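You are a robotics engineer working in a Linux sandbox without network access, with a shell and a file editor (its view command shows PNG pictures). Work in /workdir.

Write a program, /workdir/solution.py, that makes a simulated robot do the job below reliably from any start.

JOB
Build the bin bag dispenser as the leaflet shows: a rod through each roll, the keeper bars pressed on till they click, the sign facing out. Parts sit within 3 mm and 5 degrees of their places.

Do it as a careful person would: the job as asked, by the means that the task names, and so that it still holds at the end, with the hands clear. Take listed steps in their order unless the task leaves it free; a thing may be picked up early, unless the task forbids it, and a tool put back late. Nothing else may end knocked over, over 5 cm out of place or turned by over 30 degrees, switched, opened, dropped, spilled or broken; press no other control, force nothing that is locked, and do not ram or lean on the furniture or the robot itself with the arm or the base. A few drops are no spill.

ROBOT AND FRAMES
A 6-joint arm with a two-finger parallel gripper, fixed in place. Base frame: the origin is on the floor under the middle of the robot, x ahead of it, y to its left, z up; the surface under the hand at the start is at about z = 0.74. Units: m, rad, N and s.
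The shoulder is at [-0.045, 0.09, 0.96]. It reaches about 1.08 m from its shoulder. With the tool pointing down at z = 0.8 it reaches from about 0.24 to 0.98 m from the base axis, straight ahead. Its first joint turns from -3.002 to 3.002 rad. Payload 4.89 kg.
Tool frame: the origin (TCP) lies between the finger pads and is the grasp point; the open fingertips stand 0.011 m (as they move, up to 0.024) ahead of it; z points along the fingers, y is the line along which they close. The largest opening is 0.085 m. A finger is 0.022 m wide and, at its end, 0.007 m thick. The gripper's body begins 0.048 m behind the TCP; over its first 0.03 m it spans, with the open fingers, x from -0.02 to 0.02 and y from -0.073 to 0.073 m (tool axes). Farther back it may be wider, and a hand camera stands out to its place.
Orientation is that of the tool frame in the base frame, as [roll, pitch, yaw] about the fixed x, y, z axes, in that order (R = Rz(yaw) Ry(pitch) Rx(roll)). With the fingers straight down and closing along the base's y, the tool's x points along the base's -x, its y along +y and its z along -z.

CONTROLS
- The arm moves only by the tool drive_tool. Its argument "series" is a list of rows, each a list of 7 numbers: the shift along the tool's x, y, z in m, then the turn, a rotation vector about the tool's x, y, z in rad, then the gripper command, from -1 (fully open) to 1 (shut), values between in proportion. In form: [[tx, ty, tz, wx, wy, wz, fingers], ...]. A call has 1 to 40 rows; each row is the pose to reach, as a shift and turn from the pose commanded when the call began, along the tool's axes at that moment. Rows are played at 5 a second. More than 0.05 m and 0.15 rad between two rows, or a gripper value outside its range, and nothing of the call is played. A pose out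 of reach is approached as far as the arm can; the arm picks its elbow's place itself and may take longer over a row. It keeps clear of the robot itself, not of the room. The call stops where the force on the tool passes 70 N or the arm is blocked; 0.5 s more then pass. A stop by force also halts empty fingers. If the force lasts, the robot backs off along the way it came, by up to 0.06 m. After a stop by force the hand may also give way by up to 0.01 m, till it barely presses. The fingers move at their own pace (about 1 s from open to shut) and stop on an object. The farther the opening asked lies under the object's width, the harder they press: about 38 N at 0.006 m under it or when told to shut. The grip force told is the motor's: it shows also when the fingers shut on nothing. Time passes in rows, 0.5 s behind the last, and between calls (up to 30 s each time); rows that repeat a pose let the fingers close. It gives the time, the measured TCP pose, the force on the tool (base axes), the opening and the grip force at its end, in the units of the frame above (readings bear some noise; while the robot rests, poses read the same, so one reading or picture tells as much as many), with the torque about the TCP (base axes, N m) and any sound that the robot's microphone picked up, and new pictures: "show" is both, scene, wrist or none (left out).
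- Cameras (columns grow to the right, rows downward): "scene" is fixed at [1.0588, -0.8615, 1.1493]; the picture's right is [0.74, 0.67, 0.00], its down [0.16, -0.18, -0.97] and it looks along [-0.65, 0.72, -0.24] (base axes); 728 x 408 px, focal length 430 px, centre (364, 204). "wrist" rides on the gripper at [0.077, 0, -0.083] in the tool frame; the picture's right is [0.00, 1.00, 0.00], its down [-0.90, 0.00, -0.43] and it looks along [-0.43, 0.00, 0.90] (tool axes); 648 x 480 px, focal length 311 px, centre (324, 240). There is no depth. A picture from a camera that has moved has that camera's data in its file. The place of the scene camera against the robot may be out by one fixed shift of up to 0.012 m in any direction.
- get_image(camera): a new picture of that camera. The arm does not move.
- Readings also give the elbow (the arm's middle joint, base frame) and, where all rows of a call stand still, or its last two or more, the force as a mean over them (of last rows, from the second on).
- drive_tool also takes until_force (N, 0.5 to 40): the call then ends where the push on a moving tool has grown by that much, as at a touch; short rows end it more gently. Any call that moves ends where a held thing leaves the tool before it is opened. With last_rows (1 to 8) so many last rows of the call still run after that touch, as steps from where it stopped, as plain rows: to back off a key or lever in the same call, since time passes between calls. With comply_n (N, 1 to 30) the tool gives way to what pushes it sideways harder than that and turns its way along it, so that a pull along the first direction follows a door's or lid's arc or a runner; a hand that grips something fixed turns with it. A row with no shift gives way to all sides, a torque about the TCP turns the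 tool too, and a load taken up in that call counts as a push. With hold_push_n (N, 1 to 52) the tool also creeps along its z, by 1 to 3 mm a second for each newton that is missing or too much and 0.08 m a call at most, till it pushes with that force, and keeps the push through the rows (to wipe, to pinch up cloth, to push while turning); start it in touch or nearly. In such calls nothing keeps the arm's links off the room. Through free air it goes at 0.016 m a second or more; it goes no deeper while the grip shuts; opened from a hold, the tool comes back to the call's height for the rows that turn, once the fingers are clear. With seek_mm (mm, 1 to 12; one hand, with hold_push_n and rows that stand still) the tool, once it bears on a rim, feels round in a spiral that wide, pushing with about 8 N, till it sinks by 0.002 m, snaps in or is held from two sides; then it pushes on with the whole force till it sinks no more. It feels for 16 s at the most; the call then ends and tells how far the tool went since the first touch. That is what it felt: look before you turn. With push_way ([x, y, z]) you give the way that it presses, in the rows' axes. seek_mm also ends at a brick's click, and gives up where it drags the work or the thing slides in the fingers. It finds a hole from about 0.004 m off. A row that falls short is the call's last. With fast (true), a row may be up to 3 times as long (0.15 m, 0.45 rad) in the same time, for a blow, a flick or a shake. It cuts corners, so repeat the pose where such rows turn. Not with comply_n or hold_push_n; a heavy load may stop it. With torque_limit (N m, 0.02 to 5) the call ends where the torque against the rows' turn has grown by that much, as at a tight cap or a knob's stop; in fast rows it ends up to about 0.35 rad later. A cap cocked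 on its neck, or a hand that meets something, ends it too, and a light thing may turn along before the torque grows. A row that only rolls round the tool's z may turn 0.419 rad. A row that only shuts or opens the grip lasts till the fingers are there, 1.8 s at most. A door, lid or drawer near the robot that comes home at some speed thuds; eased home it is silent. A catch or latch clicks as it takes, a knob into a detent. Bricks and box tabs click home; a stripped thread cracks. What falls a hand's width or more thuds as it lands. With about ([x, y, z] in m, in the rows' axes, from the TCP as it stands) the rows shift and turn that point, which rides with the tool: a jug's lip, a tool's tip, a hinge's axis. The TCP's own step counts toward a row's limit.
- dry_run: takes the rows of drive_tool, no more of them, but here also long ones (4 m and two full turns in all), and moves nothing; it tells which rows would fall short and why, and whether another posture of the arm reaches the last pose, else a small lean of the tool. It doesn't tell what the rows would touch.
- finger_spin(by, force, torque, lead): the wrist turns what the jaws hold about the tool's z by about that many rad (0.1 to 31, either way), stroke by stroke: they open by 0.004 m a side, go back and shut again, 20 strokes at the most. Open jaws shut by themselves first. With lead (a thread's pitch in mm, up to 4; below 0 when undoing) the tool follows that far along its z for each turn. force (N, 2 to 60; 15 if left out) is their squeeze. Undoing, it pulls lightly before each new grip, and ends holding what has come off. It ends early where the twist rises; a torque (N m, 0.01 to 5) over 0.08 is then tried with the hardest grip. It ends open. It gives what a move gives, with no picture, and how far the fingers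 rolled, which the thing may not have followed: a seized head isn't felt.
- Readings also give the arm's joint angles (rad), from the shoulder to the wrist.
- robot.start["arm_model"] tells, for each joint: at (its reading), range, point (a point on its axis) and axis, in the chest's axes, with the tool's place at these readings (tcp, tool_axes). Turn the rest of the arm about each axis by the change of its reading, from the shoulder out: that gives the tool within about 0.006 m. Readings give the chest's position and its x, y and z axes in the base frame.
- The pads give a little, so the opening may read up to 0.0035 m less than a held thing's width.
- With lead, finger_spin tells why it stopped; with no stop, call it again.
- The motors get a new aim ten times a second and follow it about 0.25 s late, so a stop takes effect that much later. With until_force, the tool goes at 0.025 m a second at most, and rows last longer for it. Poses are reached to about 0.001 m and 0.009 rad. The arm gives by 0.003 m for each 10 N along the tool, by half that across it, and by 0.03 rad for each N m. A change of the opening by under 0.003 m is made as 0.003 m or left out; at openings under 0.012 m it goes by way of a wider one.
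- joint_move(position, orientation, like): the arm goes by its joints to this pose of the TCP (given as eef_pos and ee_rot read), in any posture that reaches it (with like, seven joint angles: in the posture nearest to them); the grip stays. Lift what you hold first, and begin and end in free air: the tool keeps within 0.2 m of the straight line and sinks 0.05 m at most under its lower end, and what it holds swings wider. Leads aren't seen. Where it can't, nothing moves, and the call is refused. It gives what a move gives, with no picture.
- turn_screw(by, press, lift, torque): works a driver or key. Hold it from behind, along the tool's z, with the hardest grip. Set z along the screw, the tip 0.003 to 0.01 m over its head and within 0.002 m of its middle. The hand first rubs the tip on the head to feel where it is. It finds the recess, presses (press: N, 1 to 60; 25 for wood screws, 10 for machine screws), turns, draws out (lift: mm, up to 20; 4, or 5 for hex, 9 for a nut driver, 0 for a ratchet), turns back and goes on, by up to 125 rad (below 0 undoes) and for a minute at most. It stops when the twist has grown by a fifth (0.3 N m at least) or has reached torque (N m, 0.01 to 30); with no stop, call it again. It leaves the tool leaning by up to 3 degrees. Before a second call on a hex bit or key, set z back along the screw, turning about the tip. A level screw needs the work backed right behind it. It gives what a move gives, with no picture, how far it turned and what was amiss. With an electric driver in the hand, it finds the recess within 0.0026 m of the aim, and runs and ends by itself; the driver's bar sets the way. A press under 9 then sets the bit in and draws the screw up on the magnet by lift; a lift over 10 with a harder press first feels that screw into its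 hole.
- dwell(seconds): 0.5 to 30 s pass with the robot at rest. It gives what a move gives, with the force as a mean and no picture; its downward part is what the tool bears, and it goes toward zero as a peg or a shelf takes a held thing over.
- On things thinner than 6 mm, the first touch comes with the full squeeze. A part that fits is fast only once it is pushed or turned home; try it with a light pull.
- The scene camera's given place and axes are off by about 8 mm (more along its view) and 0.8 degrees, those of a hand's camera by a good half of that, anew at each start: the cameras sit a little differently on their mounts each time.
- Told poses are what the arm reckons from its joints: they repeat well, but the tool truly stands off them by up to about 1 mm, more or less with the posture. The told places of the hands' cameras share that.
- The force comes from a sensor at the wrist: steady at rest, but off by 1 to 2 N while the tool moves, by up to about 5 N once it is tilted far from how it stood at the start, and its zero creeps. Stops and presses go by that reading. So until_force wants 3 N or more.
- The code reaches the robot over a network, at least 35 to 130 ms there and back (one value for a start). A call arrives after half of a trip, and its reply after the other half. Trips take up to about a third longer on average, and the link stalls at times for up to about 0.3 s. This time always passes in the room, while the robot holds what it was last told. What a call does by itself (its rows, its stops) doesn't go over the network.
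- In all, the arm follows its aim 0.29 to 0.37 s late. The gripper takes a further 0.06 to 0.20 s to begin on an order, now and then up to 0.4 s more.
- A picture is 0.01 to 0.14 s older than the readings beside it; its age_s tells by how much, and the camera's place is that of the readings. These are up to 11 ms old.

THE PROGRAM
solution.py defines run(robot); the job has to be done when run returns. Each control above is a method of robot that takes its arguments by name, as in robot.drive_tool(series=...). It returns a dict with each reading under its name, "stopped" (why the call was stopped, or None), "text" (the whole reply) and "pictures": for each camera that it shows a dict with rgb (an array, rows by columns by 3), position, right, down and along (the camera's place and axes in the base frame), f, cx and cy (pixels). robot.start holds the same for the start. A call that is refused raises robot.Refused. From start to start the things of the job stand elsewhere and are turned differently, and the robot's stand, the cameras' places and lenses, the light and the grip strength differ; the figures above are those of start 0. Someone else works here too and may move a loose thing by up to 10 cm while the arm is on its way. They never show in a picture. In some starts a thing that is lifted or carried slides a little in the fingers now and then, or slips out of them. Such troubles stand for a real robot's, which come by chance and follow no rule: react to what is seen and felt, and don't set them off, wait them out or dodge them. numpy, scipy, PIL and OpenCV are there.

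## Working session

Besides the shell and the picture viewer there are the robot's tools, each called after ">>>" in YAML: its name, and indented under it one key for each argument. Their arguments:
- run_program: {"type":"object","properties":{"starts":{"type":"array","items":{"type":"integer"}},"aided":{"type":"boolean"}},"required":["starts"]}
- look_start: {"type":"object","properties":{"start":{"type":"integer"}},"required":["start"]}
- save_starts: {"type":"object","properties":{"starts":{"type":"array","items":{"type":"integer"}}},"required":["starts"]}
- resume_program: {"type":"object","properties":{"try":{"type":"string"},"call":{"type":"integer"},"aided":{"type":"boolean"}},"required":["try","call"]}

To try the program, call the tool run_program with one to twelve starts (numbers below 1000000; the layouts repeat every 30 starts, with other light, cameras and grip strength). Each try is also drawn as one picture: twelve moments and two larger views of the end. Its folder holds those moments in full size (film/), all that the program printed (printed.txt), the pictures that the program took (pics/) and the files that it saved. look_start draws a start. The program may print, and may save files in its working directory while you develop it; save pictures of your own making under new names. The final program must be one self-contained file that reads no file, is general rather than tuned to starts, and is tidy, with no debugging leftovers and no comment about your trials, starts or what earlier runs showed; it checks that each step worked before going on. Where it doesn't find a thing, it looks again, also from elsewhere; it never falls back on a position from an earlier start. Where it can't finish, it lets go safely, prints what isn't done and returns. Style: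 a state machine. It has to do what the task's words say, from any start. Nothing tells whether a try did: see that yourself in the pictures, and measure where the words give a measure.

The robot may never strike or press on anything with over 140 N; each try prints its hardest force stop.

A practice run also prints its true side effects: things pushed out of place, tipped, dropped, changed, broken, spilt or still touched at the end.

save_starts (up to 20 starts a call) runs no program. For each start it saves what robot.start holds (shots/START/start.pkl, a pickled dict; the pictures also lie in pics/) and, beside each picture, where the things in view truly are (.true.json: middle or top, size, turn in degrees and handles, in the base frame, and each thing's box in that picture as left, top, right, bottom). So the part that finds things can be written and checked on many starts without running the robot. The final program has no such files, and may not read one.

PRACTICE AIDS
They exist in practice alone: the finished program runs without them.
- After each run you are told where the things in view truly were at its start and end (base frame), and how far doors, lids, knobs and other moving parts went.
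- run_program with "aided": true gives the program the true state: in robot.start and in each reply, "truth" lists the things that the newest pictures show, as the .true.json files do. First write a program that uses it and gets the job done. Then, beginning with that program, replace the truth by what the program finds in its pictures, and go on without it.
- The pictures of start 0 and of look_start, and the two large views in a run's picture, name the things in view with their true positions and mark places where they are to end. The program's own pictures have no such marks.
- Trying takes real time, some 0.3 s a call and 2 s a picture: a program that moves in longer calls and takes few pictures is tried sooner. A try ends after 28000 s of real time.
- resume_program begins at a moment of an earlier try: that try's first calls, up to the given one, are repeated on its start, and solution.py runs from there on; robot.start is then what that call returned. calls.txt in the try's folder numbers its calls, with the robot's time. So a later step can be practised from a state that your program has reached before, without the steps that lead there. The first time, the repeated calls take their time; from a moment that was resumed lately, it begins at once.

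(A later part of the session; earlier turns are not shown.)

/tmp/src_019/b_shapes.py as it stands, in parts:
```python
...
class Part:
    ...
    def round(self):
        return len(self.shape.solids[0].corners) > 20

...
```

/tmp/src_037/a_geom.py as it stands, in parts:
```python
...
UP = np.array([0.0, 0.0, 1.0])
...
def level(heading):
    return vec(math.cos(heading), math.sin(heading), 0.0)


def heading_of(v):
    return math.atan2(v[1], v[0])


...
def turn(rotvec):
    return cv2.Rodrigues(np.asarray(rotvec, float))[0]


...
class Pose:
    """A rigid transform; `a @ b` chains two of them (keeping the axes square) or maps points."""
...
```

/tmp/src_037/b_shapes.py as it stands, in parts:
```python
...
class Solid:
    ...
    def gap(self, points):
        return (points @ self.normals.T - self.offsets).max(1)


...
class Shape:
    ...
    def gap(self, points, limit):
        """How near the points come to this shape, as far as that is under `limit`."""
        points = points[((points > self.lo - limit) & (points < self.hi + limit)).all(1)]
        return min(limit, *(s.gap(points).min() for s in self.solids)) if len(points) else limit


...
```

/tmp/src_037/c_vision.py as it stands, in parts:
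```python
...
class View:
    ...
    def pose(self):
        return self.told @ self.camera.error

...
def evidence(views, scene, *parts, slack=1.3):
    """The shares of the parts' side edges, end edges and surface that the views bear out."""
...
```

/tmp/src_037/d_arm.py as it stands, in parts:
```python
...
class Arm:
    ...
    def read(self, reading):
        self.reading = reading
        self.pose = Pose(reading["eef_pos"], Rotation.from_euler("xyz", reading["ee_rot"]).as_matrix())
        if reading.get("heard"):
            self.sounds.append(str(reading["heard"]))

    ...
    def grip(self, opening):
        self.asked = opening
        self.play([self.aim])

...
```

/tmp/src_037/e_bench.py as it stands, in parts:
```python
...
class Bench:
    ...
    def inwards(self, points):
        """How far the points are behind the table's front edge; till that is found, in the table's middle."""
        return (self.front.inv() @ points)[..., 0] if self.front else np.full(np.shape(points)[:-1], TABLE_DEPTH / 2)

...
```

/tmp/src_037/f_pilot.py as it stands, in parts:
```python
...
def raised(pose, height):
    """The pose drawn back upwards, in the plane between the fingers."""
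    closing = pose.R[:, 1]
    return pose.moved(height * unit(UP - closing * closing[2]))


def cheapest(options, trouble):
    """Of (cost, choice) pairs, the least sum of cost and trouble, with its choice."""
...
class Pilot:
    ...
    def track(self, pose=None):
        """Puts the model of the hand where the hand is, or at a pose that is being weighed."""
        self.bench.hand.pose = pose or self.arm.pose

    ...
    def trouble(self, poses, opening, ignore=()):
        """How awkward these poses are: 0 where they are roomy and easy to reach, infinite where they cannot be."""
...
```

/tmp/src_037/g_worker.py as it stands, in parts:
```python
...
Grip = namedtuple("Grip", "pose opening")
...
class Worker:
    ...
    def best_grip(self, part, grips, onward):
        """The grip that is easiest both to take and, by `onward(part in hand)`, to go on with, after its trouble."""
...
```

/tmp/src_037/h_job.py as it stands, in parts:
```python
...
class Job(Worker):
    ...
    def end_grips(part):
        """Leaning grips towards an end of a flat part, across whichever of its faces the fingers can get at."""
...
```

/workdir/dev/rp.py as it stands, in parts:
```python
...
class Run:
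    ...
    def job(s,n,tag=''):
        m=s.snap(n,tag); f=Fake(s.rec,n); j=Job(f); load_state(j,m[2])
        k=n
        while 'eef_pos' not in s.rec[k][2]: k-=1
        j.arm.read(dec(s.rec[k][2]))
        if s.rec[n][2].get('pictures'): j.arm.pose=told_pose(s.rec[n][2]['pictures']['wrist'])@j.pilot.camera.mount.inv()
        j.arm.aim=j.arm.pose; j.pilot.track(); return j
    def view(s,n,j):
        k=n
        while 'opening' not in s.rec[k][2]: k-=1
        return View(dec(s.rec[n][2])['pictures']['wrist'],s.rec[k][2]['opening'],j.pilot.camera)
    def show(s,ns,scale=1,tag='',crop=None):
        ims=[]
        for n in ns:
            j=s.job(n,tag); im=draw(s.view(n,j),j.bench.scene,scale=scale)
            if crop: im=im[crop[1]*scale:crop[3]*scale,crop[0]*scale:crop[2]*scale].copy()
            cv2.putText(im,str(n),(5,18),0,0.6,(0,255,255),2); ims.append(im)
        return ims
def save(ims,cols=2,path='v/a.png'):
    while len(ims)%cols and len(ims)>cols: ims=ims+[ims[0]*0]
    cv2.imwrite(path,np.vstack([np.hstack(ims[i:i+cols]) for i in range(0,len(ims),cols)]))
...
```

View /workdir/v/a.png

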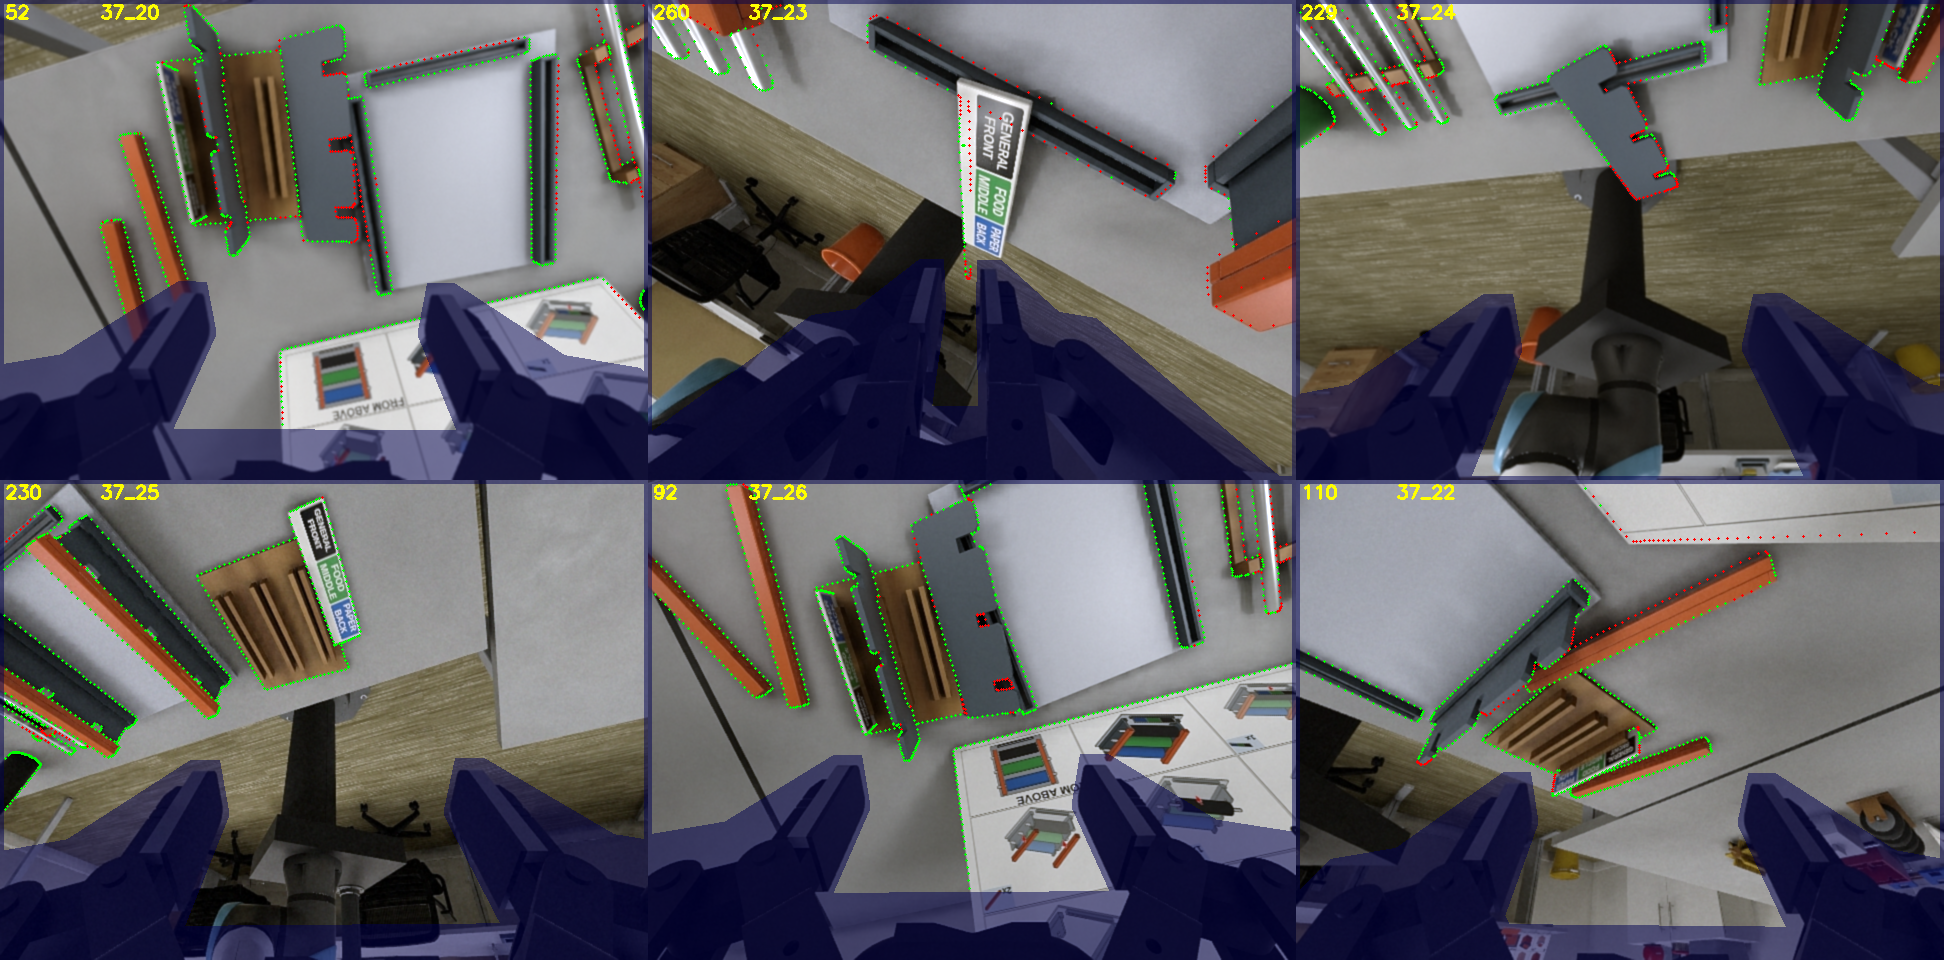

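```bash
cd /workdir; cat > /tmp/sl.py <<'E'
exec(open('dev/rp.py').read())
def why(j,part,grips):
    bench, start, presses = j.bench, part.pose, j.presses(part)
    group = bench.group(part); others=[o for o in bench.scene if o not in group]
    def gaps(shift):
        part.pose = start.moved(shift + 0.002 * UP)
        return np.array([part.gap(other, 0.002) for other in others])
    tight, along = gaps(0), heading_of(start.R[:, 1])
    print('tight',{o.name:round(t*1000,1) for o,t in zip(others,tight) if t<0.002},'y inwards',(bench.front.R[:,0]@start.R[:,1]).round(2),'inw',bench.inwards(start@part.shape.middle).round(3))
    for swing in range(0,360,30):
        row=[]
        for L in (0.03,0.06,0.1,0.14):
            shift=L*level(along+math.radians(swing))
            g=np.min([gaps(s*shift)-tight for s in np.linspace(.1,1,10)],0)
            if g.min()<-0.002: row.append('%s%.0f'%(others[g.argmin()].name[:7],g.min()*1000)); continue
            part.pose=start.moved(shift)
            pr=cheapest(presses, lambda press: j.pilot.trouble([raised(press.pose, 0.03)] + [press.pose.moved(s * shift) for s in (0, 0.5, 1)], press.opening, group))[0]
            moved = [(cost, Grip(grip.pose.moved(shift), grip.opening)) for cost, grip in grips]
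            row.append('P%.1f/G%.1f'%(pr,j.best_grip(part, moved, lambda in_hand: 0)[0]))
        if any(x[0]=='P' for x in row) or swing%180==0: print(swing,row)
    part.pose=start
for name,n,k in (('37_20',52,0),('37_26',52,0),('37_25',240,1)):
    r=Run(name); j=r.job(n); part=j.bench.sign if k else next(p for p in j.bench.plates if p.carrier is j.bench.astray)
    print(name); why(j,part,j.end_grips(part))
E
python /tmp/sl.py; grep -n "class Hunt" -A135 src/c_vision.py
```

```text
37_20
tight {'base': np.float64(1.0), 'plate rack': np.float64(-0.1)} y inwards 0.99 inw 0.15
0 ['P0.0/Ginf', 'P0.0/Ginf', 'P0.0/Ginf', 'P0.0/Ginf']
180 ['P0.0/Ginf', 'P0.0/Ginf', 'P0.0/Ginf', 'P0.2/Ginf']
37_26
tight {'base': np.float64(1.4), 'plate rack': np.float64(0.5)} y inwards 1.0 inw 0.214
0 ['P0.2/Ginf', 'leaflet-7', 'leaflet-32', 'leaflet-33']
180 ['P1.3/Ginf', 'base-3', 'base-4', 'base-5']
526:class Hunt:
527-    """Looks for a long part in any pose, by patches of its colour that the known things do not account for.
528-
529-    Poses are given as arrays of the part's middles and axes.
530-    """
531-
532-    def __init__(self, views, scene, part):
533-        self.views, self.part = views, part
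534-        self.images = [self.image_of(view, scene) for view in views]
535-        length, rim = part.shape.half[1], 0.008
536-        middle, tips = np.linspace(-0.8, 0.8, 13) * length, length - vec(0.004, 0.009, 0.015)
537-        steel = part.shape.paints[0] == STEEL        # it shows only by the glint along its top
538-        across, self.lift = ([0], 0.75 * ROD_R * UP) if steel else ([-0.75, 0, 0.75], 0.0)
539-        groups = [(0.6, product(middle, across, [0]))]
540-        for s in (-1, 1):
541-            groups += [(0.2, product(s * tips, across, [0])), (-0.3, product(middle, [s], [s * rim])),
542-                       (-0.15, product(s * (length + rim * vec(0.6, 1.2)), across, [0]))]
543-        groups = [(share, list(spots)) for share, spots in groups]
544-        self.spots = np.vstack([spots for _, spots in groups])
545-        self.shares = np.concatenate([[share / len(spots)] * len(spots) for share, spots in groups])
546-
547-    def image_of(self, view, scene):
548-        """For each pixel: how much it looks like the part, whether that tells anything, and the scene's distance."""
549-        rows, columns = view.camera.size
550-        pixels = np.mgrid[1:columns:3.0, 1:rows:3.0].T
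551-        depth, paint, _ = cast(scene, view.pose.p, view.rays(pixels.reshape(-1, 2)))
552-        own = self.part.shape.paints[0]
553-        rivals = [own, BOARD, PRINT] + [STEEL, WHITE, BLUE, GREEN, BLACK, BORE] * (own in (STEEL, WHITE, BLACK))
554-        depth, taken = (cv2.resize(a.reshape(pixels.shape[:2]).astype(np.float32), (columns, rows),
555-                                   interpolation=cv2.INTER_NEAREST) for a in (depth.clip(0, 9), np.isin(paint, rivals)))
556-        alike = view.standing_out(own)
557-        telling = view.clear * (1 - alike * cv2.dilate(taken, np.ones((5, 5), np.uint8)))
558-        return np.dstack([alike * telling, telling, depth]).astype(np.float32)
559-
560-    def merit(self, p, R, images=None, least=0.7):
561-        """How well each pose fills a patch in every view; `least` is the share of the part that has to show."""
562-        half, total = self.part.shape.half * (1, 0, 1), 0.0
563-        p = p + self.lift
564-        for view, image in zip(self.views, images or self.images):
565-            side = np.cross(R[:, :, 1], p - view.pose.p)
566-            side /= np.linalg.norm(side, axis=1, keepdims=True)
567-            corner = half * np.sign(np.einsum("nij,ni->nj", R, side))
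568-            across = side * half[0] if self.part.round else np.einsum("nij,nj->ni", R, corner)
569-            points = p[:, None] + self.spots @ np.stack([R[:, :, 1], across, side], 1)
570-            alike, telling, depth = view.sample(image, view.project(points)[0]).transpose(2, 0, 1)
571-            shown = np.linalg.norm(points - view.pose.p, axis=2) < depth + 0.006
572-            total += (alike * shown) @ self.shares / np.maximum((telling * shown) @ self.shares.clip(0), least)
573-        return total / len(self.views)
574-
575-    def merit_of(self, poses, least=0.7):
576-        middles, axes = np.array([q @ self.part.shape.middle for q in poses]), np.array([q.R for q in poses])
577-        return self.merit(middles, axes, least=least)
578-
579-    def seeds(self, centre, reach, chance):
580-        """Poses through pairs of places that look like the part in all views."""
581-        places = np.r_[centre[:2], TABLE_Z] + chance.uniform((-reach, -reach, 0), (reach, reach, 0.11), (600, 500, 3))
582-        votes = 0.0
583-        for view, image in zip(self.views, self.images):
584-            alike, telling, _ = view.sample(image, view.project(places)[0]).transpose(2, 0, 1)
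585-            votes += alike - 0.6 * telling
586-        places = places.reshape(-1, 3)[np.argsort(-votes.ravel() - 0.2 * chance.random(votes.size))[:3000]]
587-        a, b = places[chance.integers(len(places), size=(2, 100000))]
588-        apart = np.linalg.norm(a - b, axis=1) / self.part.shape.half[1]
589-        a, b = (q[(apart > 0.7) & (apart < 2)][:6000] for q in (a, b))
590-        y = (a - b) / np.linalg.norm(a - b, axis=1, keepdims=True)
591-        x = np.cross(y, chance.normal(size=y.shape))
592-        x /= np.linalg.norm(x, axis=1, keepdims=True)
593-        return (a + b) / 2, np.stack([x, y, np.cross(x, y)], 2)
594-
595-    def poses(self, centre, reach, count):
596-        """The likeliest poses, unlike each other, that a random climb from the seeds ends in."""
597-        chance, half = np.random.default_rng(0), self.part.shape.half
598-        p, R = self.seeds(centre, reach, chance)
599-        for blur, stride, keep in ((4, 0.012, 600), (2, 0.005, 300), (0.8, 0.002, 150)) if len(p) else ():
600-            images = [np.dstack([cv2.GaussianBlur(image[..., :2], (0, 0), blur), image[..., 2]])
601-                      for image in self.images]
602-            merit = self.merit(p, R, images)
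603-            p, R, merit = (a[np.argsort(-merit)[:keep]] for a in (p, R, merit))
604-            for _ in range(90):
605-                step = chance.normal(size=(len(p), 6)) * (chance.random((len(p), 6)) < 0.5) * stride
606-                new_R = R @ Rotation.from_rotvec(step[:, 3:] / (half[1], 0.02, half[1])).as_matrix()
607-                new_p = p + np.einsum("nij,nj->ni", R, step[:, :3])
608-                under = np.abs(new_R[:, 2, 1]) * half[1] + half[0] if self.part.round else np.abs(new_R[:, 2]) @ half
609-                new_p[:, 2] = np.maximum(new_p[:, 2], TABLE_Z + under)
610-                new = self.merit(new_p, new_R, images)
611-                p[new > merit], R[new > merit], merit = new_p[new > merit], new_R[new > merit], np.maximum(merit, new)
612-        found = []
613-        for k in np.argsort(-merit) if len(p) else ():
614-            if all(np.linalg.norm(p[k] - q.p) > 0.012 or abs(R[k][:, 1] @ q.R[:, 1]) < 0.98 for q in found):
615-                found.append(Pose(p[k], R[k]))
616-        return [pose @ Pose(-self.part.shape.middle) for pose in found[:count]]Traceback (most recent call last):
  File "/tmp/sl.py", line 23, in <module>
    r=Run(name); j=r.job(n); part=j.bench.sign if k else next(p for p in j.bench.plates if p.carrier is j.bench.astray)
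                   ~~~~~^^^
  File "<string>", line 28, in job
IndexError: list index out of range
```

```bash
cd /workdir; ALL=1 dev/lg 37_24 46 106 | cut -c1-150 | head -70; cat > /tmp/m.py <<'E'
exec(open('dev/rp.py').read())
r=Run('37_24'); print([n for n in range(46,104) if r.rec[n][2].get('pictures')])
E
python /tmp/m.py
```

```text
    .47 t=135.8 25r  [0.5946, 0.4252, 1.0185] F[0.2, 0.3, -0.3] o=0.0847
    .49 t=137.9 5r  [0.6762, 0.4844, 1.0136] F[-0.2, 0.1, 0.1] o=0.0847
  seen#50 side plate True 57/36/99 err [0.5, -0.4, 0.6] tilt 90
  grip side plate [-0.009 -0.041  0.033] [-0.12  0.27 -0.95] cpu 77
    .51 t=142.7 14r  [0.6441, 0.4112, 0.835] F[-0.2, 0.4, 0.8] o=0.0788
  one#52 side plate True [0.77, 0.67, 0.84] err [0.5, -0.1, 0.7] tilt 90
    .53 t=144.8 4r  [0.6459, 0.4118, 0.8053] F[-0.7, -0.2, 0.2] o=0.0788
    .54 t=147.2 8r 7 [0.6464, 0.413, 0.7757] F[-0.5, 0.5, 0.4] o=0.0788
    .55 t=148.7 1r  [0.6464, 0.4129, 0.7759] F[-0.4, 0.4, 0.3] o=0.0659
    .56 t=150.1 3r  [0.6454, 0.4125, 0.8051] F[-0.2, -0.1, -1.2] o=0.0659
    .57 t=151.7 4r  [0.6448, 0.412, 0.8358] F[-0.2, -0.6, -1.4] o=0.0659
  load#58 side plate 64/61/92 [-36.7, 0.5, 20.4] pitch 17.2 slope 0.0 err [-0.3, -1.1, -0.3] tilt 90
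    .59 t=164.7 23r  [0.4504, 0.3551, 1.0104] F[-0.6, 0.9, -3.3] o=0.0659
  load#60 side plate 94/66/98 [-37.1, 0.4, 20.6] pitch 17.2 slope -89.6 err [0.6, -0.8, -0.1] tilt 90
  one#60 base True [1.0, 0.33, 0.93] err [0.7, 0.3, 0.6] tilt 0
    .61 t=169.4 5r  [0.4502, 0.3552, 0.9228] F[-0.7, 0.9, -3.0] o=0.0659
  load#62 side plate 93/59/98 [-37.1, 0.4, 20.6] pitch 17.2 slope -89.7 err [-0.3, -0.0, -0.3] tilt 90
  one#62 base False [0.95, 0.0, 0.96] err [0.7, 0.3, 0.6] tilt 0
    .63 t=173.0 3r  [0.45, 0.3555, 0.915] F[-0.6, 1.3, -3.0] o=0.0659
    .64 t=176.0 14r 10 [0.4509, 0.3557, 0.8944] F[-0.4, 1.1, -0.3] o=0.0659 TOUCH 12
  load#65 side plate 92/59/98 [-37.2, 0.3, 20.6] pitch 17.2 slope -89.8 err [0.3, -0.6, -0.0] tilt 90
    .66 t=179.6 1r  [0.4509, 0.3557, 0.8944] F[-0.5, 0.8, -2.1] o=0.076
    .67 t=181.0 3r  [0.4502, 0.3552, 0.9245] F[-1.2, 1.0, -2.5] o=0.076
    .68 t=182.6 4r  [0.4499, 0.3562, 0.9545] F[-0.8, 0.8, -2.3] o=0.076
== PLATE 68 t 182.6 cpu 92
    .69 t=193.2 24r  [0.4656, 0.2073, 1.0628] F[0.2, -0.3, 0.7] o=0.0851
    .71 t=195.7 7r  [0.412, 0.2678, 1.0916] F[0.0, -0.5, 0.8] o=0.0851
  seen#72 side plate True 99/90/94 err [-1.0, 0.1, -0.5] tilt 90
    .73 t=203.0 20r  [0.514, 0.2929, 0.9267] F[-1.1, -0.6, -0.4] o=0.022
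  one#74 side plate False [0.1, 0.04, 0.67] err [2.6, 0.1, -0.1] tilt 90
    .75 t=212.3 22r  [0.4661, 0.2066, 1.0621] F[-0.2, -0.9, -0.3] o=0.0851
    .77 t=214.8 7r  [0.4135, 0.2673, 1.0916] F[0.0, -0.5, 0.7] o=0.0851
  seen#78 side plate True 99/92/96 err [-0.4, -0.0, -0.1] tilt 90
    .79 t=222.2 20r  [0.5143, 0.2928, 0.927] F[-0.7, -0.3, -0.8] o=0.022
  one#80 side plate True [0.86, 0.89, 0.86] err [-0.3, -0.0, -0.3] tilt 90
    .81 t=224.1 4r  [0.4982, 0.3123, 0.9096] F[-0.5, -1.0, -0.1] o=0.022
    .82 t=226.5 8r 7 [0.479, 0.3276, 0.8929] F[-0.3, 0.3, -0.2] o=0.022
    .83 t=228.1 1r  [0.4787, 0.3281, 0.893] F[-0.7, -0.1, -0.4] o=0.0061
    .84 t=229.5 3r  [0.4791, 0.3284, 0.9232] F[-0.5, -0.2, -1.9] o=0.0061
    .85 t=231.1 4r  [0.4802, 0.3287, 0.9529] F[-0.7, -0.4, -1.8] o=0.0061
  load#86 side plate 97/83/75 [-12.0, -0.3, 54.0] pitch 34.1 slope -88.1 err [-0.1, 0.0, 0.5] tilt 90
    .87 t=238.1 25r  [0.5953, 0.473, 0.9355] F[-1.1, -0.8, -1.0] o=0.0061
!! the side plate sits askew in the fingers
    .90 t=249.0 25r  [0.4809, 0.33, 0.9464] F[0.8, 2.2, 8.0] o=0.0137
    .91 t=250.0 20r 4 [0.4815, 0.3298, 0.9477] F[0.1, 0.7, 3.6] o=0.0127 TOUCH 2
    .92 t=251.1 1r  [0.4817, 0.3301, 0.9496] F[0.6, 0.3, 3.4] o=0.012
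    .93 t=253.2 1r  [0.4815, 0.3299, 0.9495] F[-0.6, -0.3, -0.2] o=0.016
    .94 t=254.6 3r  [0.4809, 0.33, 0.9777] F[-0.3, -0.6, -0.7] o=0.016
    .95 t=256.1 4r  [0.4806, 0.3298, 1.0078] F[-1.0, -0.3, -1.1] o=0.016
    .96 t=259.9 14r  [0.3918, 0.4266, 1.2073] F[0.2, 0.1, -0.7] o=0.0851
    .98 t=263.7 14r  [0.4167, 0.335, 1.2076] F[0.2, -0.4, 0.4] o=0.0851
    .100 t=267.4 14r  [0.5049, 0.2793, 1.2078] F[-0.4, 0.0, -0.1] o=0.0851
    .102 t=275.8 36r  [0.5187, 0.4063, 1.2072] F[-0.4, 0.7, -0.6] o=0.0851
  seen#103 base True 87/63/95 err [0.2, -0.8, 0.6] tilt 0
  fallen#103 side plate True heap [0.409 0.282 0.753] [ 0.97 -0.22  0.08] err [-0.3, 0.4, 0.7] tilt 86
== PLATE 103 t 275.8 cpu 123
    .104 t=292.3 29r  [0.3927, 0.2478, 1.0034] F[-0.4, -0.1, 0.6] o=0.0851
    .106 t=294.8 7r  [0.4602, 0.3181, 0.9986] F[-1.1, -0.1, -0.4] o=0.0851
  seen#107 side plate False 35/42/98 err [0.4, 0.1, 0.5] tilt 86
  seen#107 side plate False 34/41/97 err [2.8, 0.5, 1.1] tilt 86
[46, 48, 50, 52, 58, 60, 62, 65, 70, 72, 74, 76, 78, 80, 86, 88, 89, 97, 99, 101, 103]
```

```bash
cd /workdir; cat > /tmp/m.py <<'E'
exec(open('dev/rp.py').read())
r=Run('37_24'); save(r.show([86,88,89,107]),2)
j=r.job(88); v=r.view(88,j); p=j.pilot.load; print(p.name,p.tumbled,evidence([v],j.bench.scene,p), r.rec[87][2]['opening'], r.rec[87][2]['wrist_torque'], r.rec[85][2]['wrist_torque'])
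E
python /tmp/m.py; grep -n "^def evidence" -B3 -A32 src/c_vision.py
```

```text
side plate True Evidence(sides=np.float64(0.1), ends=np.float64(0.3333333333333333), colour=np.float32(0.27795824)) 0.0061 [0.02, -0.11, -0.13] [0.08, 0.15, -0.12]
432-Evidence = namedtuple("Evidence", "sides ends colour")
433-
434-
435:def evidence(views, scene, *parts, slack=1.3):
436-    """The shares of the parts' side edges, end edges and surface that the views bear out."""
437-    hits, endwise, colours = [], [], []
438-    for view, part in product(views, parts):
439-        edges = Edges(view, part, scene, slack + 1.7)
440-        shift, trust = edges.strongest()
441-        hits.append((trust > 0.2) & (np.abs(shift) < slack))
442-        endwise.append(edges.endwise)
443-        colours += view.colours(part, scene)
444-    hits, endwise = np.concatenate(hits), np.concatenate(endwise)
445-    sides = hits[~endwise] if (~endwise).sum() >= 8 else hits
446-    return Evidence(sides.sum() / max(len(sides), 8), hits[endwise].sum() / max(endwise.sum(), 3),
447-                    sum(colours) / max(len(colours), 10))
448-
449-
450-def search(views, parts, centre, reach, yaws, count):
451-    """Where on the table the parts, moved as one, match the pictures' colours best.
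452-
453-    Returns motions that map present poses to found ones, the best first.
454-    """
455-    cell = 0.004
456-    frame = flat(*parts[0].centre[:2], 0, parts[0].pose.yaw)
457-    corners = frame.inv() @ np.vstack([p.pose @ p.shape.corners for p in parts])
458-    size = int(np.linalg.norm(corners[:, :2], axis=1).max() / cell) + 4
459-    line = np.arange(-size, size + 0.1, 0.5) * cell
460-    spots = np.stack(np.meshgrid(line, line, [2.0]), -1).reshape(-1, 3)
461-    depth, paint, _ = cast(parts, frame @ spots, np.tile(-UP, (len(spots), 1)))
462-    away, nearest = distance_transform_edt((paint == NOTHING).reshape(len(line), -1), return_indices=True)
463-    spots[:, 2] = 2.0 - depth.reshape(away.shape)[tuple(nearest)].ravel()
464-    rim = ((away > 2) & (away < 7)).ravel()
465-    use = ((paint != NOTHING) | rim) & (paint != STEEL) & (paint != PRINT)
466-    spots, paint = spots[use], paint[use]
467-    zone = (spots[:, 1] > corners[:, 1].max() - 0.015) * 1 - (spots[:, 1] < corners[:, 1].min() + 0.015)
```

View /workdir/v/a.png

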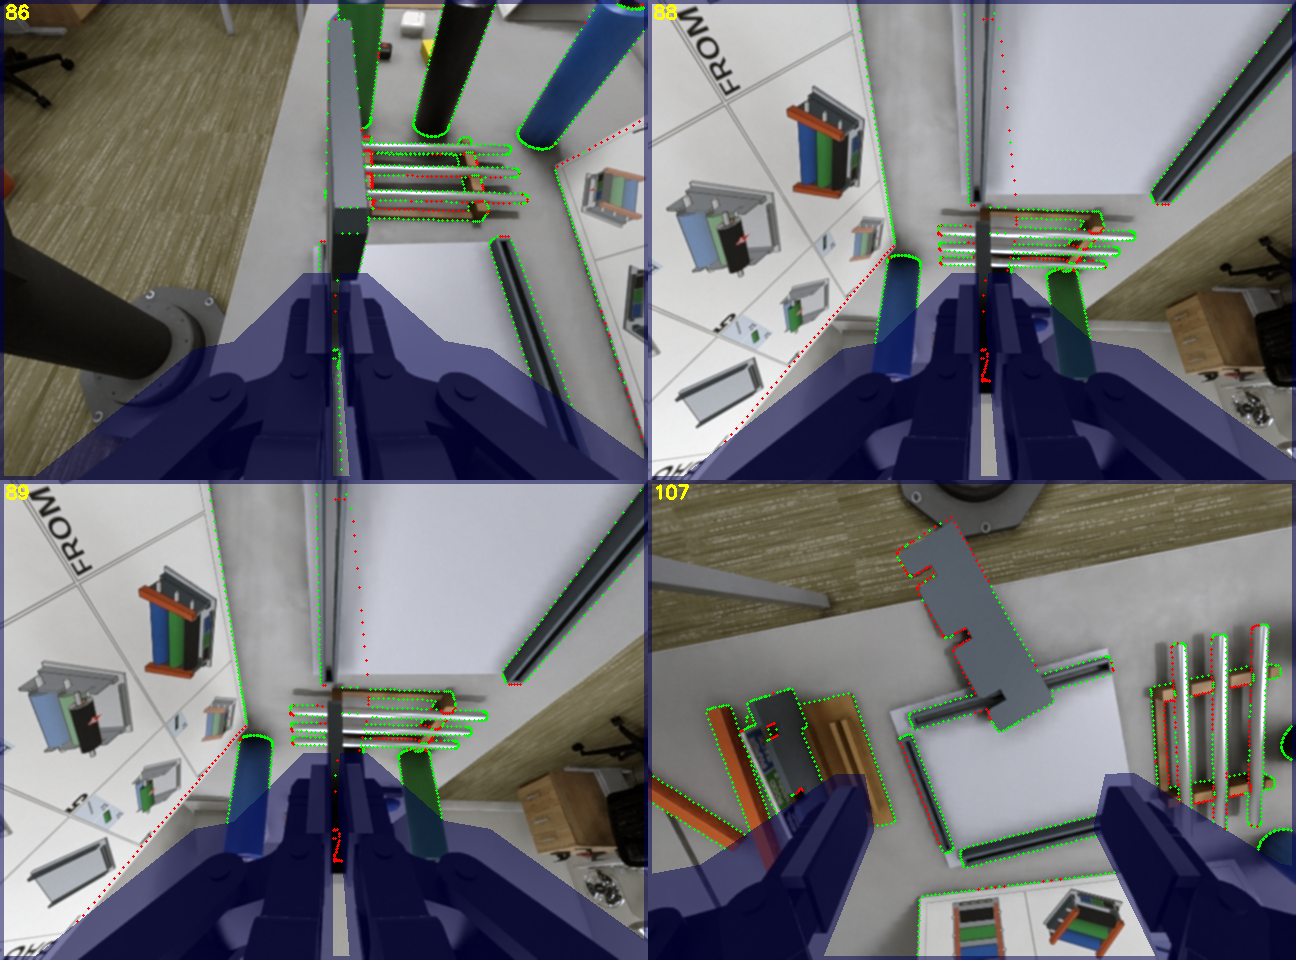

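```bash
cd /workdir; cat > /tmp/m.py <<'E'
exec(open('dev/rp.py').read())
r=Run('37_24'); j=r.job(86); p=j.pilot.load; a=j.arm.pose
for row in r.rec[87][1]['series']:
    q=a@Pose(row[:3],turn(row[3:6])); j.pilot.track(q)
    c=p.pose@p.shape.corners
    g=min((p.gap(o,0.1),o.name) for o in j.bench.scene if o is not p)
    print(q.p.round(3),q.R[:,2].round(2),'low %.3f'%c[:,2].min(),'%.3f %s'%g, row[6])
print({k:v for k,v in r.rec[87][2].items() if k not in('truth','pictures')})
print([t for t in r.rec[88][2]['truth'] if t['name']=='side plate'])
E
python /tmp/m.py; cat src/d_arm.py | sed -n 1,110p
```

```text
[0.486 0.334 0.953] [-0.64  0.5  -0.58] low 0.806 0.039 base 1.0
[0.491 0.34  0.952] [-0.64  0.49 -0.59] low 0.805 0.035 base 1.0
[0.496 0.345 0.951] [-0.63  0.49 -0.61] low 0.806 0.044 base 1.0
[0.502 0.351 0.95 ] [-0.62  0.48 -0.62] low 0.807 0.058 base 1.0
[0.507 0.356 0.95 ] [-0.62  0.47 -0.63] low 0.810 0.059 base 1.0
[0.512 0.362 0.949] [-0.61  0.46 -0.64] low 0.814 0.059 base 1.0
[0.517 0.368 0.948] [-0.6   0.46 -0.66] low 0.818 0.056 base 1.0
[0.522 0.374 0.947] [-0.59  0.45 -0.67] low 0.823 0.058 base 1.0
[0.528 0.38  0.947] [-0.58  0.44 -0.68] low 0.828 0.056 base 1.0
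[0.533 0.386 0.946] [-0.57  0.43 -0.69] low 0.834 0.052 base 1.0
[0.538 0.392 0.945] [-0.57  0.43 -0.71] low 0.839 0.054 base 1.0
[0.543 0.398 0.944] [-0.56  0.42 -0.72] low 0.845 0.057 base 1.0
[0.548 0.405 0.944] [-0.55  0.41 -0.73] low 0.850 0.058 base 1.0
[0.553 0.411 0.943] [-0.54  0.41 -0.74] low 0.854 0.062 base 1.0
[0.558 0.418 0.942] [-0.53  0.4  -0.75] low 0.859 0.068 base 1.0
[0.563 0.424 0.941] [-0.52  0.39 -0.76] low 0.862 0.073 base 1.0
[0.568 0.431 0.941] [-0.51  0.39 -0.77] low 0.865 0.077 base 1.0
[0.573 0.438 0.94 ] [-0.49  0.38 -0.78] low 0.868 0.081 base 1.0
[0.577 0.444 0.939] [-0.48  0.37 -0.79] low 0.869 0.084 base 1.0
[0.582 0.451 0.939] [-0.47  0.37 -0.8 ] low 0.869 0.086 base 1.0
[0.587 0.458 0.938] [-0.46  0.36 -0.81] low 0.866 0.093 base 1.0
[0.591 0.466 0.937] [-0.45  0.36 -0.82] low 0.865 0.098 base 1.0
[0.596 0.473 0.936] [-0.44  0.35 -0.83] low 0.865 0.087 rod 1.0
[0.596 0.473 0.936] [-0.44  0.35 -0.83] low 0.865 0.087 rod 1.0
[0.596 0.473 0.936] [-0.44  0.35 -0.83] low 0.865 0.087 rod 1.0
{'stopped': None, 't': 238.1, 'eef_pos': [0.5953, 0.473, 0.9355], 'ee_rot': [3.138, 0.599, -0.677], 'ft_force': [-1.1, -0.8, -1.0], 'mean force': [-0.71, -0.57, -0.94], 'wrist_torque': [0.02, -0.11, -0.13], 'opening': 0.0061, 'gripper_force': 42.2, 'joint angles': [0.365, 0.689, 0.0, 1.19, 1.545, 1.065, -2.189], 'elbow': [0.31, 0.1031, 1.2881], "joints allow a turn about the tool's z of": [5.236, -0.873], 'chest position': [-0.0001, 0.0002, 0.9601], 'chest axes': [[1.0, 0.0, 0.0], [0.0, 1.0, 0.0], [0.0, 0.0, 1.0]]}
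[{'name': 'side plate', 'centre': [0.513, 0.539, 0.902], 'size': [0.006, 0.21, 0.066], 'yaw': 51.0, 'tilt': 9, 'foot_top_z': [0.853, 0.951]}, {'name': 'side plate', 'centre': [0.65, 0.227, 0.779], 'size': [0.006, 0.21, 0.066], 'yaw': -43.0, 'tilt': 0, 'foot_top_z': [0.746, 0.812]}]


# ---------------------------------------------------------------- the arm

class Setback(Exception):
    """A step did not work as it should."""


class Kinematics:
    """The arm in its elbow-up posture: what it reaches, and where its links are then."""

    UPPER, FORE, SIDE, WRIST, TOOL = 0.425, 0.392, 0.134, 0.1, 0.242
    LINK_RADIUS = 0.06
    MAST = (-0.17, -0.16)
    ROLL_LIMIT = 2.99

    def __init__(self, start):
        self.origin = vec(*start["chest position"]) + (0.06, 0.0, 0.0)

    def solve(self, pose):
        """Returns the last joint's angle, the reach to spare and the joints from the elbow on."""
        z = pose.R[:, 2]
        wrist = pose.p - self.TOOL * z - self.origin
        swing = heading_of(wrist) - math.asin(min(1.0, self.SIDE / max(math.hypot(*wrist[:2]), 1e-6)))
        out, side = level(swing), level(swing + math.pi / 2)
        link = unit(np.cross(z, side))
        roll = math.atan2(np.cross(-link, pose.R[:, 0]) @ z, -link @ pose.R[:, 0])
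        fore_end = wrist - self.WRIST * link - self.SIDE * side
        reach = np.linalg.norm(fore_end)
        lift = math.atan2(fore_end[2], fore_end @ out) + math.acos(
            min(1.0, (reach ** 2 + self.UPPER ** 2 - self.FORE ** 2) / (2 * reach * self.UPPER)))
        elbow = self.UPPER * (out * math.cos(lift) + UP * math.sin(lift))
        camera = pose.p + 0.08 * pose.R[:, 0] - 0.1 * z
        spare = min(self.UPPER + self.FORE - 0.006 - reach, reach - 0.17, fore_end @ out - 0.08,
                    0.85 - abs(z @ side), (self.ROLL_LIMIT - abs(roll)) / 8,
                    *(math.dist(point[:2], self.MAST) - 0.13 for point in (elbow, elbow + self.SIDE * side)),
                    *(math.dist(point[:2], self.origin[:2]) - 0.23 for point in (pose.p, camera)))
        joints = [elbow, fore_end, wrist - self.WRIST * link, wrist, wrist + 0.06 * z]
        return roll, spare, np.array(joints) + self.origin

    def spare(self, pose):
        return self.solve(pose)[1]

    def links(self, pose):
        joints = self.solve(pose)[2]
        return np.linspace(joints[:-1], joints[1:], 9).reshape(-1, 3)

    def with_roll(self, p, z, roll):
        """The pose at `p` that points along `z` with the last joint at `roll`."""
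        x = unit(np.cross(level(heading_of(p) + math.pi / 2), z) + 1e-9)
        pose = Pose(p, np.column_stack([x, np.cross(z, x), z]))
        return pose @ Pose(R=turn(UP * (roll - self.solve(pose)[0])))

    def drawn_in(self, pose):
        """The pose shifted level, towards the middle of the arm's range, till the arm reaches it with ease."""
        wrist = pose.p - self.TOOL * pose.R[:, 2] - self.origin
        way = level(heading_of(wrist)) * np.sign(0.5 - math.hypot(*wrist[:2]))
        roll = np.clip(self.solve(pose)[0], 0.06 - self.ROLL_LIMIT, self.ROLL_LIMIT - 0.06)
        for distance in np.arange(0, 0.3, 0.01):
            drawn = self.with_roll(pose.p + way * distance, pose.R[:, 2], roll) if distance else pose
            if self.spare(drawn) > 0.006:
                return drawn
        return pose

    def sweep(self, a, b, shortcut=0.0):
        """A way from a to b that swings round the arm's foot and turns the last joint within its range.

        Halfway, it is nearer to the foot by `shortcut`.
        """
        def polar(pose):
            wrist = pose.p - self.TOOL * pose.R[:, 2] - self.origin
            azimuth = heading_of(wrist)
            return np.r_[azimuth, math.hypot(*wrist[:2]), pose.p[2], self.solve(pose)[0],
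                         turn(-UP * azimuth) @ pose.R[:, 2]]

        first, last = polar(a), polar(b)

        def way(s):
            azimuth, radius, height, roll, *z = first + s * (last - first)
            z = turn(UP * azimuth) @ unit(z)
            wrist = self.origin + level(azimuth) * (radius - shortcut * math.sin(math.pi * s))
            return self.with_roll(np.r_[(wrist + self.TOOL * z)[:2], height], z, roll)

        return way


def straight(a, b):
    swing = rotvec_of(a.R.T @ b.R)
    return lambda s: Pose(a.p + s * (b.p - a.p), a.R @ turn(s * swing))


def distances(a, b):
    return np.linalg.norm(b.p - a.p), np.linalg.norm(rotvec_of(a.R.T @ b.R))


def steps(way, length=0.04):
    """Poses along a way, after its start, near enough to each other to be rows."""
    count = 1
    while True:
        poses = [way(k / count) for k in range(count + 1)]
        excess = (np.array([distances(a, b) for a, b in zip(poses, poses[1:])]) / (length, 0.14)).max()
        if excess <= 1 or count > 200:
            return poses[1:]
        count = math.ceil(count * min(excess, 8))


class Arm:
    """Drives the tool through poses given in the base frame; `aim` is the pose that was last commanded."""

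    FULL_OPENING = 0.085
```

```bash
cd /workdir; ALL=1 dev/lg 37_20 158 200 | cut -c1-190 | head -30; sed -n 110,175p src/d_arm.py; grep -l "== KEEPER" runs/0[23]*/log.txt | xargs grep -c "grip keeper" | grep -v ":0"
```

```text
    .158 t=385.2 14r 10 [0.4879, 0.3193, 0.894] F[3.4, 2.9, 4.4] o=0.0659 TOUCH 12
  load#159 side plate 95/82/97 [-32.1, 0.9, 32.9] pitch -20.8 slope 89.8 err [-0.4, -0.1, -0.5] tilt 90
    .160 t=387.0 1r  [0.4879, 0.3194, 0.894] F[3.9, 2.9, 3.5] o=0.0764
    .161 t=388.4 3r  [0.487, 0.3199, 0.924] F[3.4, 2.9, 2.4] o=0.0764
    .162 t=389.9 4r  [0.488, 0.3203, 0.9544] F[3.7, 3.3, 2.3] o=0.0764
== PLATE 162 t 389.9 cpu 147
    .163 t=396.3 25r  [0.3911, 0.4512, 1.0629] F[0.2, 1.9, -3.4] o=0.0851
    .165 t=398.7 7r  [0.3949, 0.3707, 1.0914] F[0.1, 2.0, -2.4] o=0.0851
  seen#166 side plate True 96/92/98 err [1.1, -0.3, 0.3] tilt 90
    .167 t=405.6 20r  [0.428, 0.2865, 0.8601] F[2.7, 5.3, -0.6] o=0.0224 out of reach:row 18 (row 18: the arm would meet the robot's body; short by 0.016 m 
!! the arm was held up on its way
    .168 t=406.9 3r  [0.4272, 0.2875, 0.8901] F[1.6, 4.6, -1.1] o=0.0224
    .169 t=408.5 4r  [0.4421, 0.3001, 0.9199] F[1.6, 4.4, -1.0] o=0.0224
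== PLATE 169 t 408.5 cpu 150
    .170 t=410.7 7r  [0.4424, 0.3004, 1.0899] F[1.6, 5.3, -0.7] o=0.0851
VERDICT 11 side 72.0, side 168.0, rod 259.7(-257.0), black 371.0(-253.0), rod 222.5(-218.7), green 421.9(-389.2), rod 187.2(-181.1), blue 428.3(-373.7), colour 280.6, kee
    FULL_OPENING = 0.085

    def __init__(self, robot):
        self.robot, self.sounds = robot, []
        self.read(robot.start)
        self.aim, self.asked = self.pose, self.opening

    def read(self, reading):
        self.reading = reading
        self.pose = Pose(reading["eef_pos"], Rotation.from_euler("xyz", reading["ee_rot"]).as_matrix())
        if reading.get("heard"):
            self.sounds.append(str(reading["heard"]))

    @property
    def opening(self):
        return self.reading["opening"]

    @property
    def force(self):
        return vec(*self.reading["ft_force"])

    def picture(self):
        return (self.reading.get("pictures") or {}).get("wrist") or \
            self.robot.get_image(camera="wrist")["pictures"]["wrist"]

    def play(self, poses, **options):
        """One call; tells whether all of its rows were played."""
        fingers = float(np.clip(1 - 2 * self.asked / self.FULL_OPENING, -1, 1))
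        rows = [[*q.p.tolist(), *rotvec_of(q.R).tolist(), fingers] for q in (self.aim.inv() @ p for p in poses)]
        held = self.opening if self.asked == 0 and self.reading["gripper_force"] > 10 else 0.0
        try:
            self.read(self.robot.drive_tool(series=rows, **options))
        except self.robot.Refused as refusal:
            raise Setback(f"a move was refused ({refusal})") from refusal
        arrived = not self.reading["stopped"] and not any(key.startswith("out of reach") for key in self.reading)
        if arrived:
            self.aim = straight(poses[-1], self.pose)(0.25 if np.linalg.norm(self.force) < 3 else 0.0)
        else:
            line = [straight(a, b)(s) for a, b in zip([self.aim] + poses, poses) for s in np.linspace(0, 1, 21)]
            self.aim = min(line, key=lambda pose: np.dot(distances(pose, self.pose), (1, 0.05)))
            if distances(self.aim, self.pose)[0] > 0.005:
                self.aim = self.pose
        if held > 0.002 and self.opening < 0.4 * held:
            raise Setback("the part has slipped out of the fingers")
        return arrived

    def grip(self, opening):
        self.asked = opening
        self.play([self.aim])

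    def follow(self, poses, rest=2, **options):
        rows = [row for a, b in zip([self.aim] + poses, poses) for row in steps(straight(a, b), 0.045)]
        rows += poses[-1:] * rest
        return all(self.play(rows[first:first + 40], **options) for first in range(0, len(rows), 40))

    def move(self, goal, length=0.02, **options):
        if not self.follow(steps(straight(self.aim, goal), length), **options):
            raise Setback("the arm was held up on its way")

    def feel(self, goal, force, length=0.004):
        """Goes slowly towards the pose; tells whether it got there without meeting that force."""
        return self.follow(steps(straight(self.aim, goal), length), rest=0, until_force=force)
runs/031_start5/log.txt:3
runs/032_start5/log.txt:1
runs/033_start11/log.txt:6
runs/033_start15/log.txt:1
runs/033_start18/log.txt:3
runs/037_start22/log.txt:10
```

```bash
cd /workdir; for r in 31_5 32_5 33_11 33_15 33_18 37_23 37_25; do echo "## $r"; dev/lg $r | grep -E 'grip keeper|fallen.*keeper|!!' | cut -c1-120 | head -16; done; cat > /tmp/m.py <<'E'
exec(open('dev/rp.py').read())
r=Run('37_22'); save(r.show([167,169,177,187],scale=2,crop=(162,40,486,280)),2)
E
python /tmp/m.py
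```

```text
## 31_5
!! there is no room to take the keeper bar
  fallen#27 keeper bar True table [0.645 0.338 0.748] [0. 0. 1.] err [-0.5, 1.7, 0.1] tilt 90
!! there is no room to take the keeper bar
  fallen#52 keeper bar True table [0.639 0.332 0.748] [0. 0. 1.] err [-0.7, 0.5, 0.1] tilt 90
  grip keeper bar [0.    0.104 0.038] [ 0.39  0.41 -0.83] cpu 19
!! the plate rack cannot be made out under the keeper bar
!! the keeper bar sits askew in the fingers
  fallen#117 keeper bar True table [0.637 0.33  0.748] [0. 0. 1.] err [-0.7, 0.8, 0.1] tilt 90
  grip keeper bar [0.    0.104 0.038] [ 0.39  0.41 -0.83] cpu 39
!! the plate rack cannot be made out under the keeper bar
!! the keeper bar sits askew in the fingers
  fallen#164 keeper bar True table [0.637 0.329 0.748] [0. 0. 1.] err [-0.4, 0.4, 0.1] tilt 90
  grip keeper bar [0.    0.104 0.038] [ 0.39  0.41 -0.83] cpu 53
!! the plate rack cannot be made out under the keeper bar
## 32_5
!! there is no room to take the keeper bar
  fallen#27 keeper bar True table [0.587 0.277 0.748] [0. 0. 1.] err [-0.7, 1.1, 0.1] tilt 90
!! the keeper bar does not go home
!! the keeper bar does not go home
  fallen#135 keeper bar True table [0.587 0.279 0.748] [0. 0. 1.] err [0.4, 0.7, -2.9] tilt 115
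!! the keeper bar does not go home
!! the keeper bar does not go home
  fallen#241 keeper bar True heap [0.59  0.277 0.752] [-0.57 -0.   -0.82] err [0.1, 0.8, -0.7] tilt 58
  grip keeper bar [-0.     0.05   0.038] [ 0.04  0.75 -0.67] cpu 72
!! the plate rack cannot be made out under the keeper bar
!! the keeper bar does not go home
  fallen#325 keeper bar True heap [0.59  0.279 0.751] [0.6 0.  0.8] err [-1.3, 0.5, 0.9] tilt 55
## 33_11
!! the part has slipped out of the fingers
!! the part has slipped out of the fingers
  fallen#100 keeper bar True table [0.701 0.152 0.748] [0. 0. 1.] err [-0.2, 0.6, 0.5] tilt 180
  grip keeper bar [ 0.    -0.065 -0.022] [-0.28 -0.33 -0.9 ] cpu 90
!! the keeper bar sits askew in the fingers
  fallen#130 keeper bar True table [0.7   0.154 0.748] [0. 0. 1.] err [1.1, 0.2, 0.5] tilt 180
  grip keeper bar [-0.    -0.065 -0.022] [-0.28 -0.33 -0.9 ] cpu 107
!! the keeper bar sits askew in the fingers
  fallen#160 keeper bar True table [0.7   0.154 0.748] [0. 0. 1.] err [0.7, -0.0, 0.5] tilt 180
  grip keeper bar [ 0.    -0.065 -0.022] [-0.28 -0.33 -0.9 ] cpu 126
!! the keeper bar sits askew in the fingers
  fallen#194 keeper bar True table [0.701 0.155 0.748] [0. 0. 1.] err [0.8, 0.0, 0.5] tilt 180
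  grip keeper bar [-0.    -0.065 -0.022] [-0.28 -0.34 -0.9 ] cpu 145
!! the arm was held up on its way
  fallen#218 keeper bar True table [0.704 0.159 0.748] [0. 0. 1.] err [0.1, -0.1, 0.5] tilt 180
  grip keeper bar [-0.    -0.065 -0.022] [-0.27 -0.34 -0.9 ] cpu 155
## 33_15
!! the part has slipped out of the fingers
!! the part has slipped out of the fingers
  fallen#138 keeper bar True table [0.838 0.182 0.749] [0. 0. 1.] err [-0.8, 0.3, 1.1] tilt 90
  grip keeper bar [-0.031 -0.043  0.008] [-0.24 -0.17 -0.96] cpu 85
!! the part has slipped out of the fingers
  fallen#164 keeper bar False heap [0.68  0.273 0.77 ] [-0.25 -0.93 -0.28] err [128.4, -43.2, -51.2] tilt 0
  fallen#172 keeper bar False heap [0.68  0.273 0.77 ] [-0.25 -0.93 -0.28] err [128.4, -43.2, -51.2] tilt 0
  fallen#188 keeper bar False heap [0.68  0.273 0.77 ] [-0.25 -0.93 -0.28] err [128.4, -43.2, -51.2] tilt 0
!! the keeper bar has not been found
  fallen#198 keeper bar False heap [0.68  0.273 0.77 ] [-0.25 -0.93 -0.28] err [128.4, -43.2, -51.2] tilt 0
  fallen#206 keeper bar False heap [0.68  0.273 0.77 ] [-0.25 -0.93 -0.28] err [128.4, -43.2, -51.2] tilt 0
  fallen#222 keeper bar False heap [0.68  0.273 0.77 ] [-0.25 -0.93 -0.28] err [128.4, -43.2, -51.2] tilt 0
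!! the keeper bar has not been found
  fallen#232 keeper bar False heap [0.68  0.273 0.77 ] [-0.25 -0.93 -0.28] err [128.4, -43.2, -51.2] tilt 0
  fallen#240 keeper bar False heap [0.68  0.273 0.77 ] [-0.25 -0.93 -0.28] err [128.4, -43.2, -51.2] tilt 0
  fallen#256 keeper bar False heap [0.68  0.273 0.77 ] [-0.25 -0.93 -0.28] err [128.4, -43.2, -51.2] tilt 0
## 33_18
!! the part has slipped out of the fingers
!! the part has slipped out of the fingers
  fallen#98 keeper bar True table [0.844 0.18  0.749] [0. 0. 1.] err [0.2, 0.6, 0.7] tilt 180
  grip keeper bar [ 0.     0.047 -0.018] [ 0.39  0.18 -0.9 ] cpu 81
!! the part has slipped out of the fingers
  fallen#121 keeper bar True table [0.843 0.179 0.749] [0. 0. 1.] err [0.4, 0.7, 0.7] tilt 180
  grip keeper bar [ 0.     0.047 -0.018] [ 0.39  0.18 -0.9 ] cpu 92
!! the arm was held up on its way
!! no longer in its place: keeper bar
  fallen#166 keeper bar True heap [0.772 0.313 0.768] [ 0.22 -0.08  0.97] err [-0.1, -0.1, 2.2] tilt 168
  grip keeper bar [ 0.    -0.05  -0.018] [ 0.34  0.41 -0.85] cpu 111
!! no longer in its place: keeper bar
  fallen#214 keeper bar True heap [0.862 0.175 0.771] [-0.11 -0.21  0.97] err [0.2, -0.3, 0.5] tilt 85
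## 37_23
!! the part has slipped out of the fingers
!! the part has slipped out of the fingers
  fallen#98 keeper bar True heap [0.734 0.323 0.767] [ 0.   -0.16 -0.99] err [0.2, 0.1, -1.0] tilt 9
!! the part has slipped out of the fingers
!! the fingers did not shut on the sign
!! the fingers did not shut on the sign
!! the fingers did not shut on the sign
!! the fingers did not shut on the sign
!! the fingers did not shut on the sign
!! the fingers did not shut on the sign
!! the fingers did not shut on the sign
!! the fingers did not shut on the sign
!! the fingers did not shut on the sign
!! the fingers did not shut on the sign
!! the fingers did not shut on the sign
## 37_25
!! the part has slipped out of the fingers
!! the part has slipped out of the fingers
  fallen#118 keeper bar True heap [0.779 0.188 0.761] [ 0.12  0.1  -0.99] err [-0.1, 0.1, -0.4] tilt 8
!! the fingers did not shut on the keeper bar
!! no longer in its place: keeper bar
  fallen#168 keeper bar True table [0.768 0.121 0.749] [0. 0. 1.] err [-0.2, -0.4, 0.8] tilt 0
!! the part has slipped out of the fingers
!! there is no room to take the sign
!! there is no room to take the sign
!! there is no way to slide the sign clear
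!! there is no room to take the sign
!! there is no way to slide the sign clear
!! there is no room to take the sign
!! there is no way to slide the sign clear
!! there is no room to take the sign
!! there is no way to slide the sign clear
```

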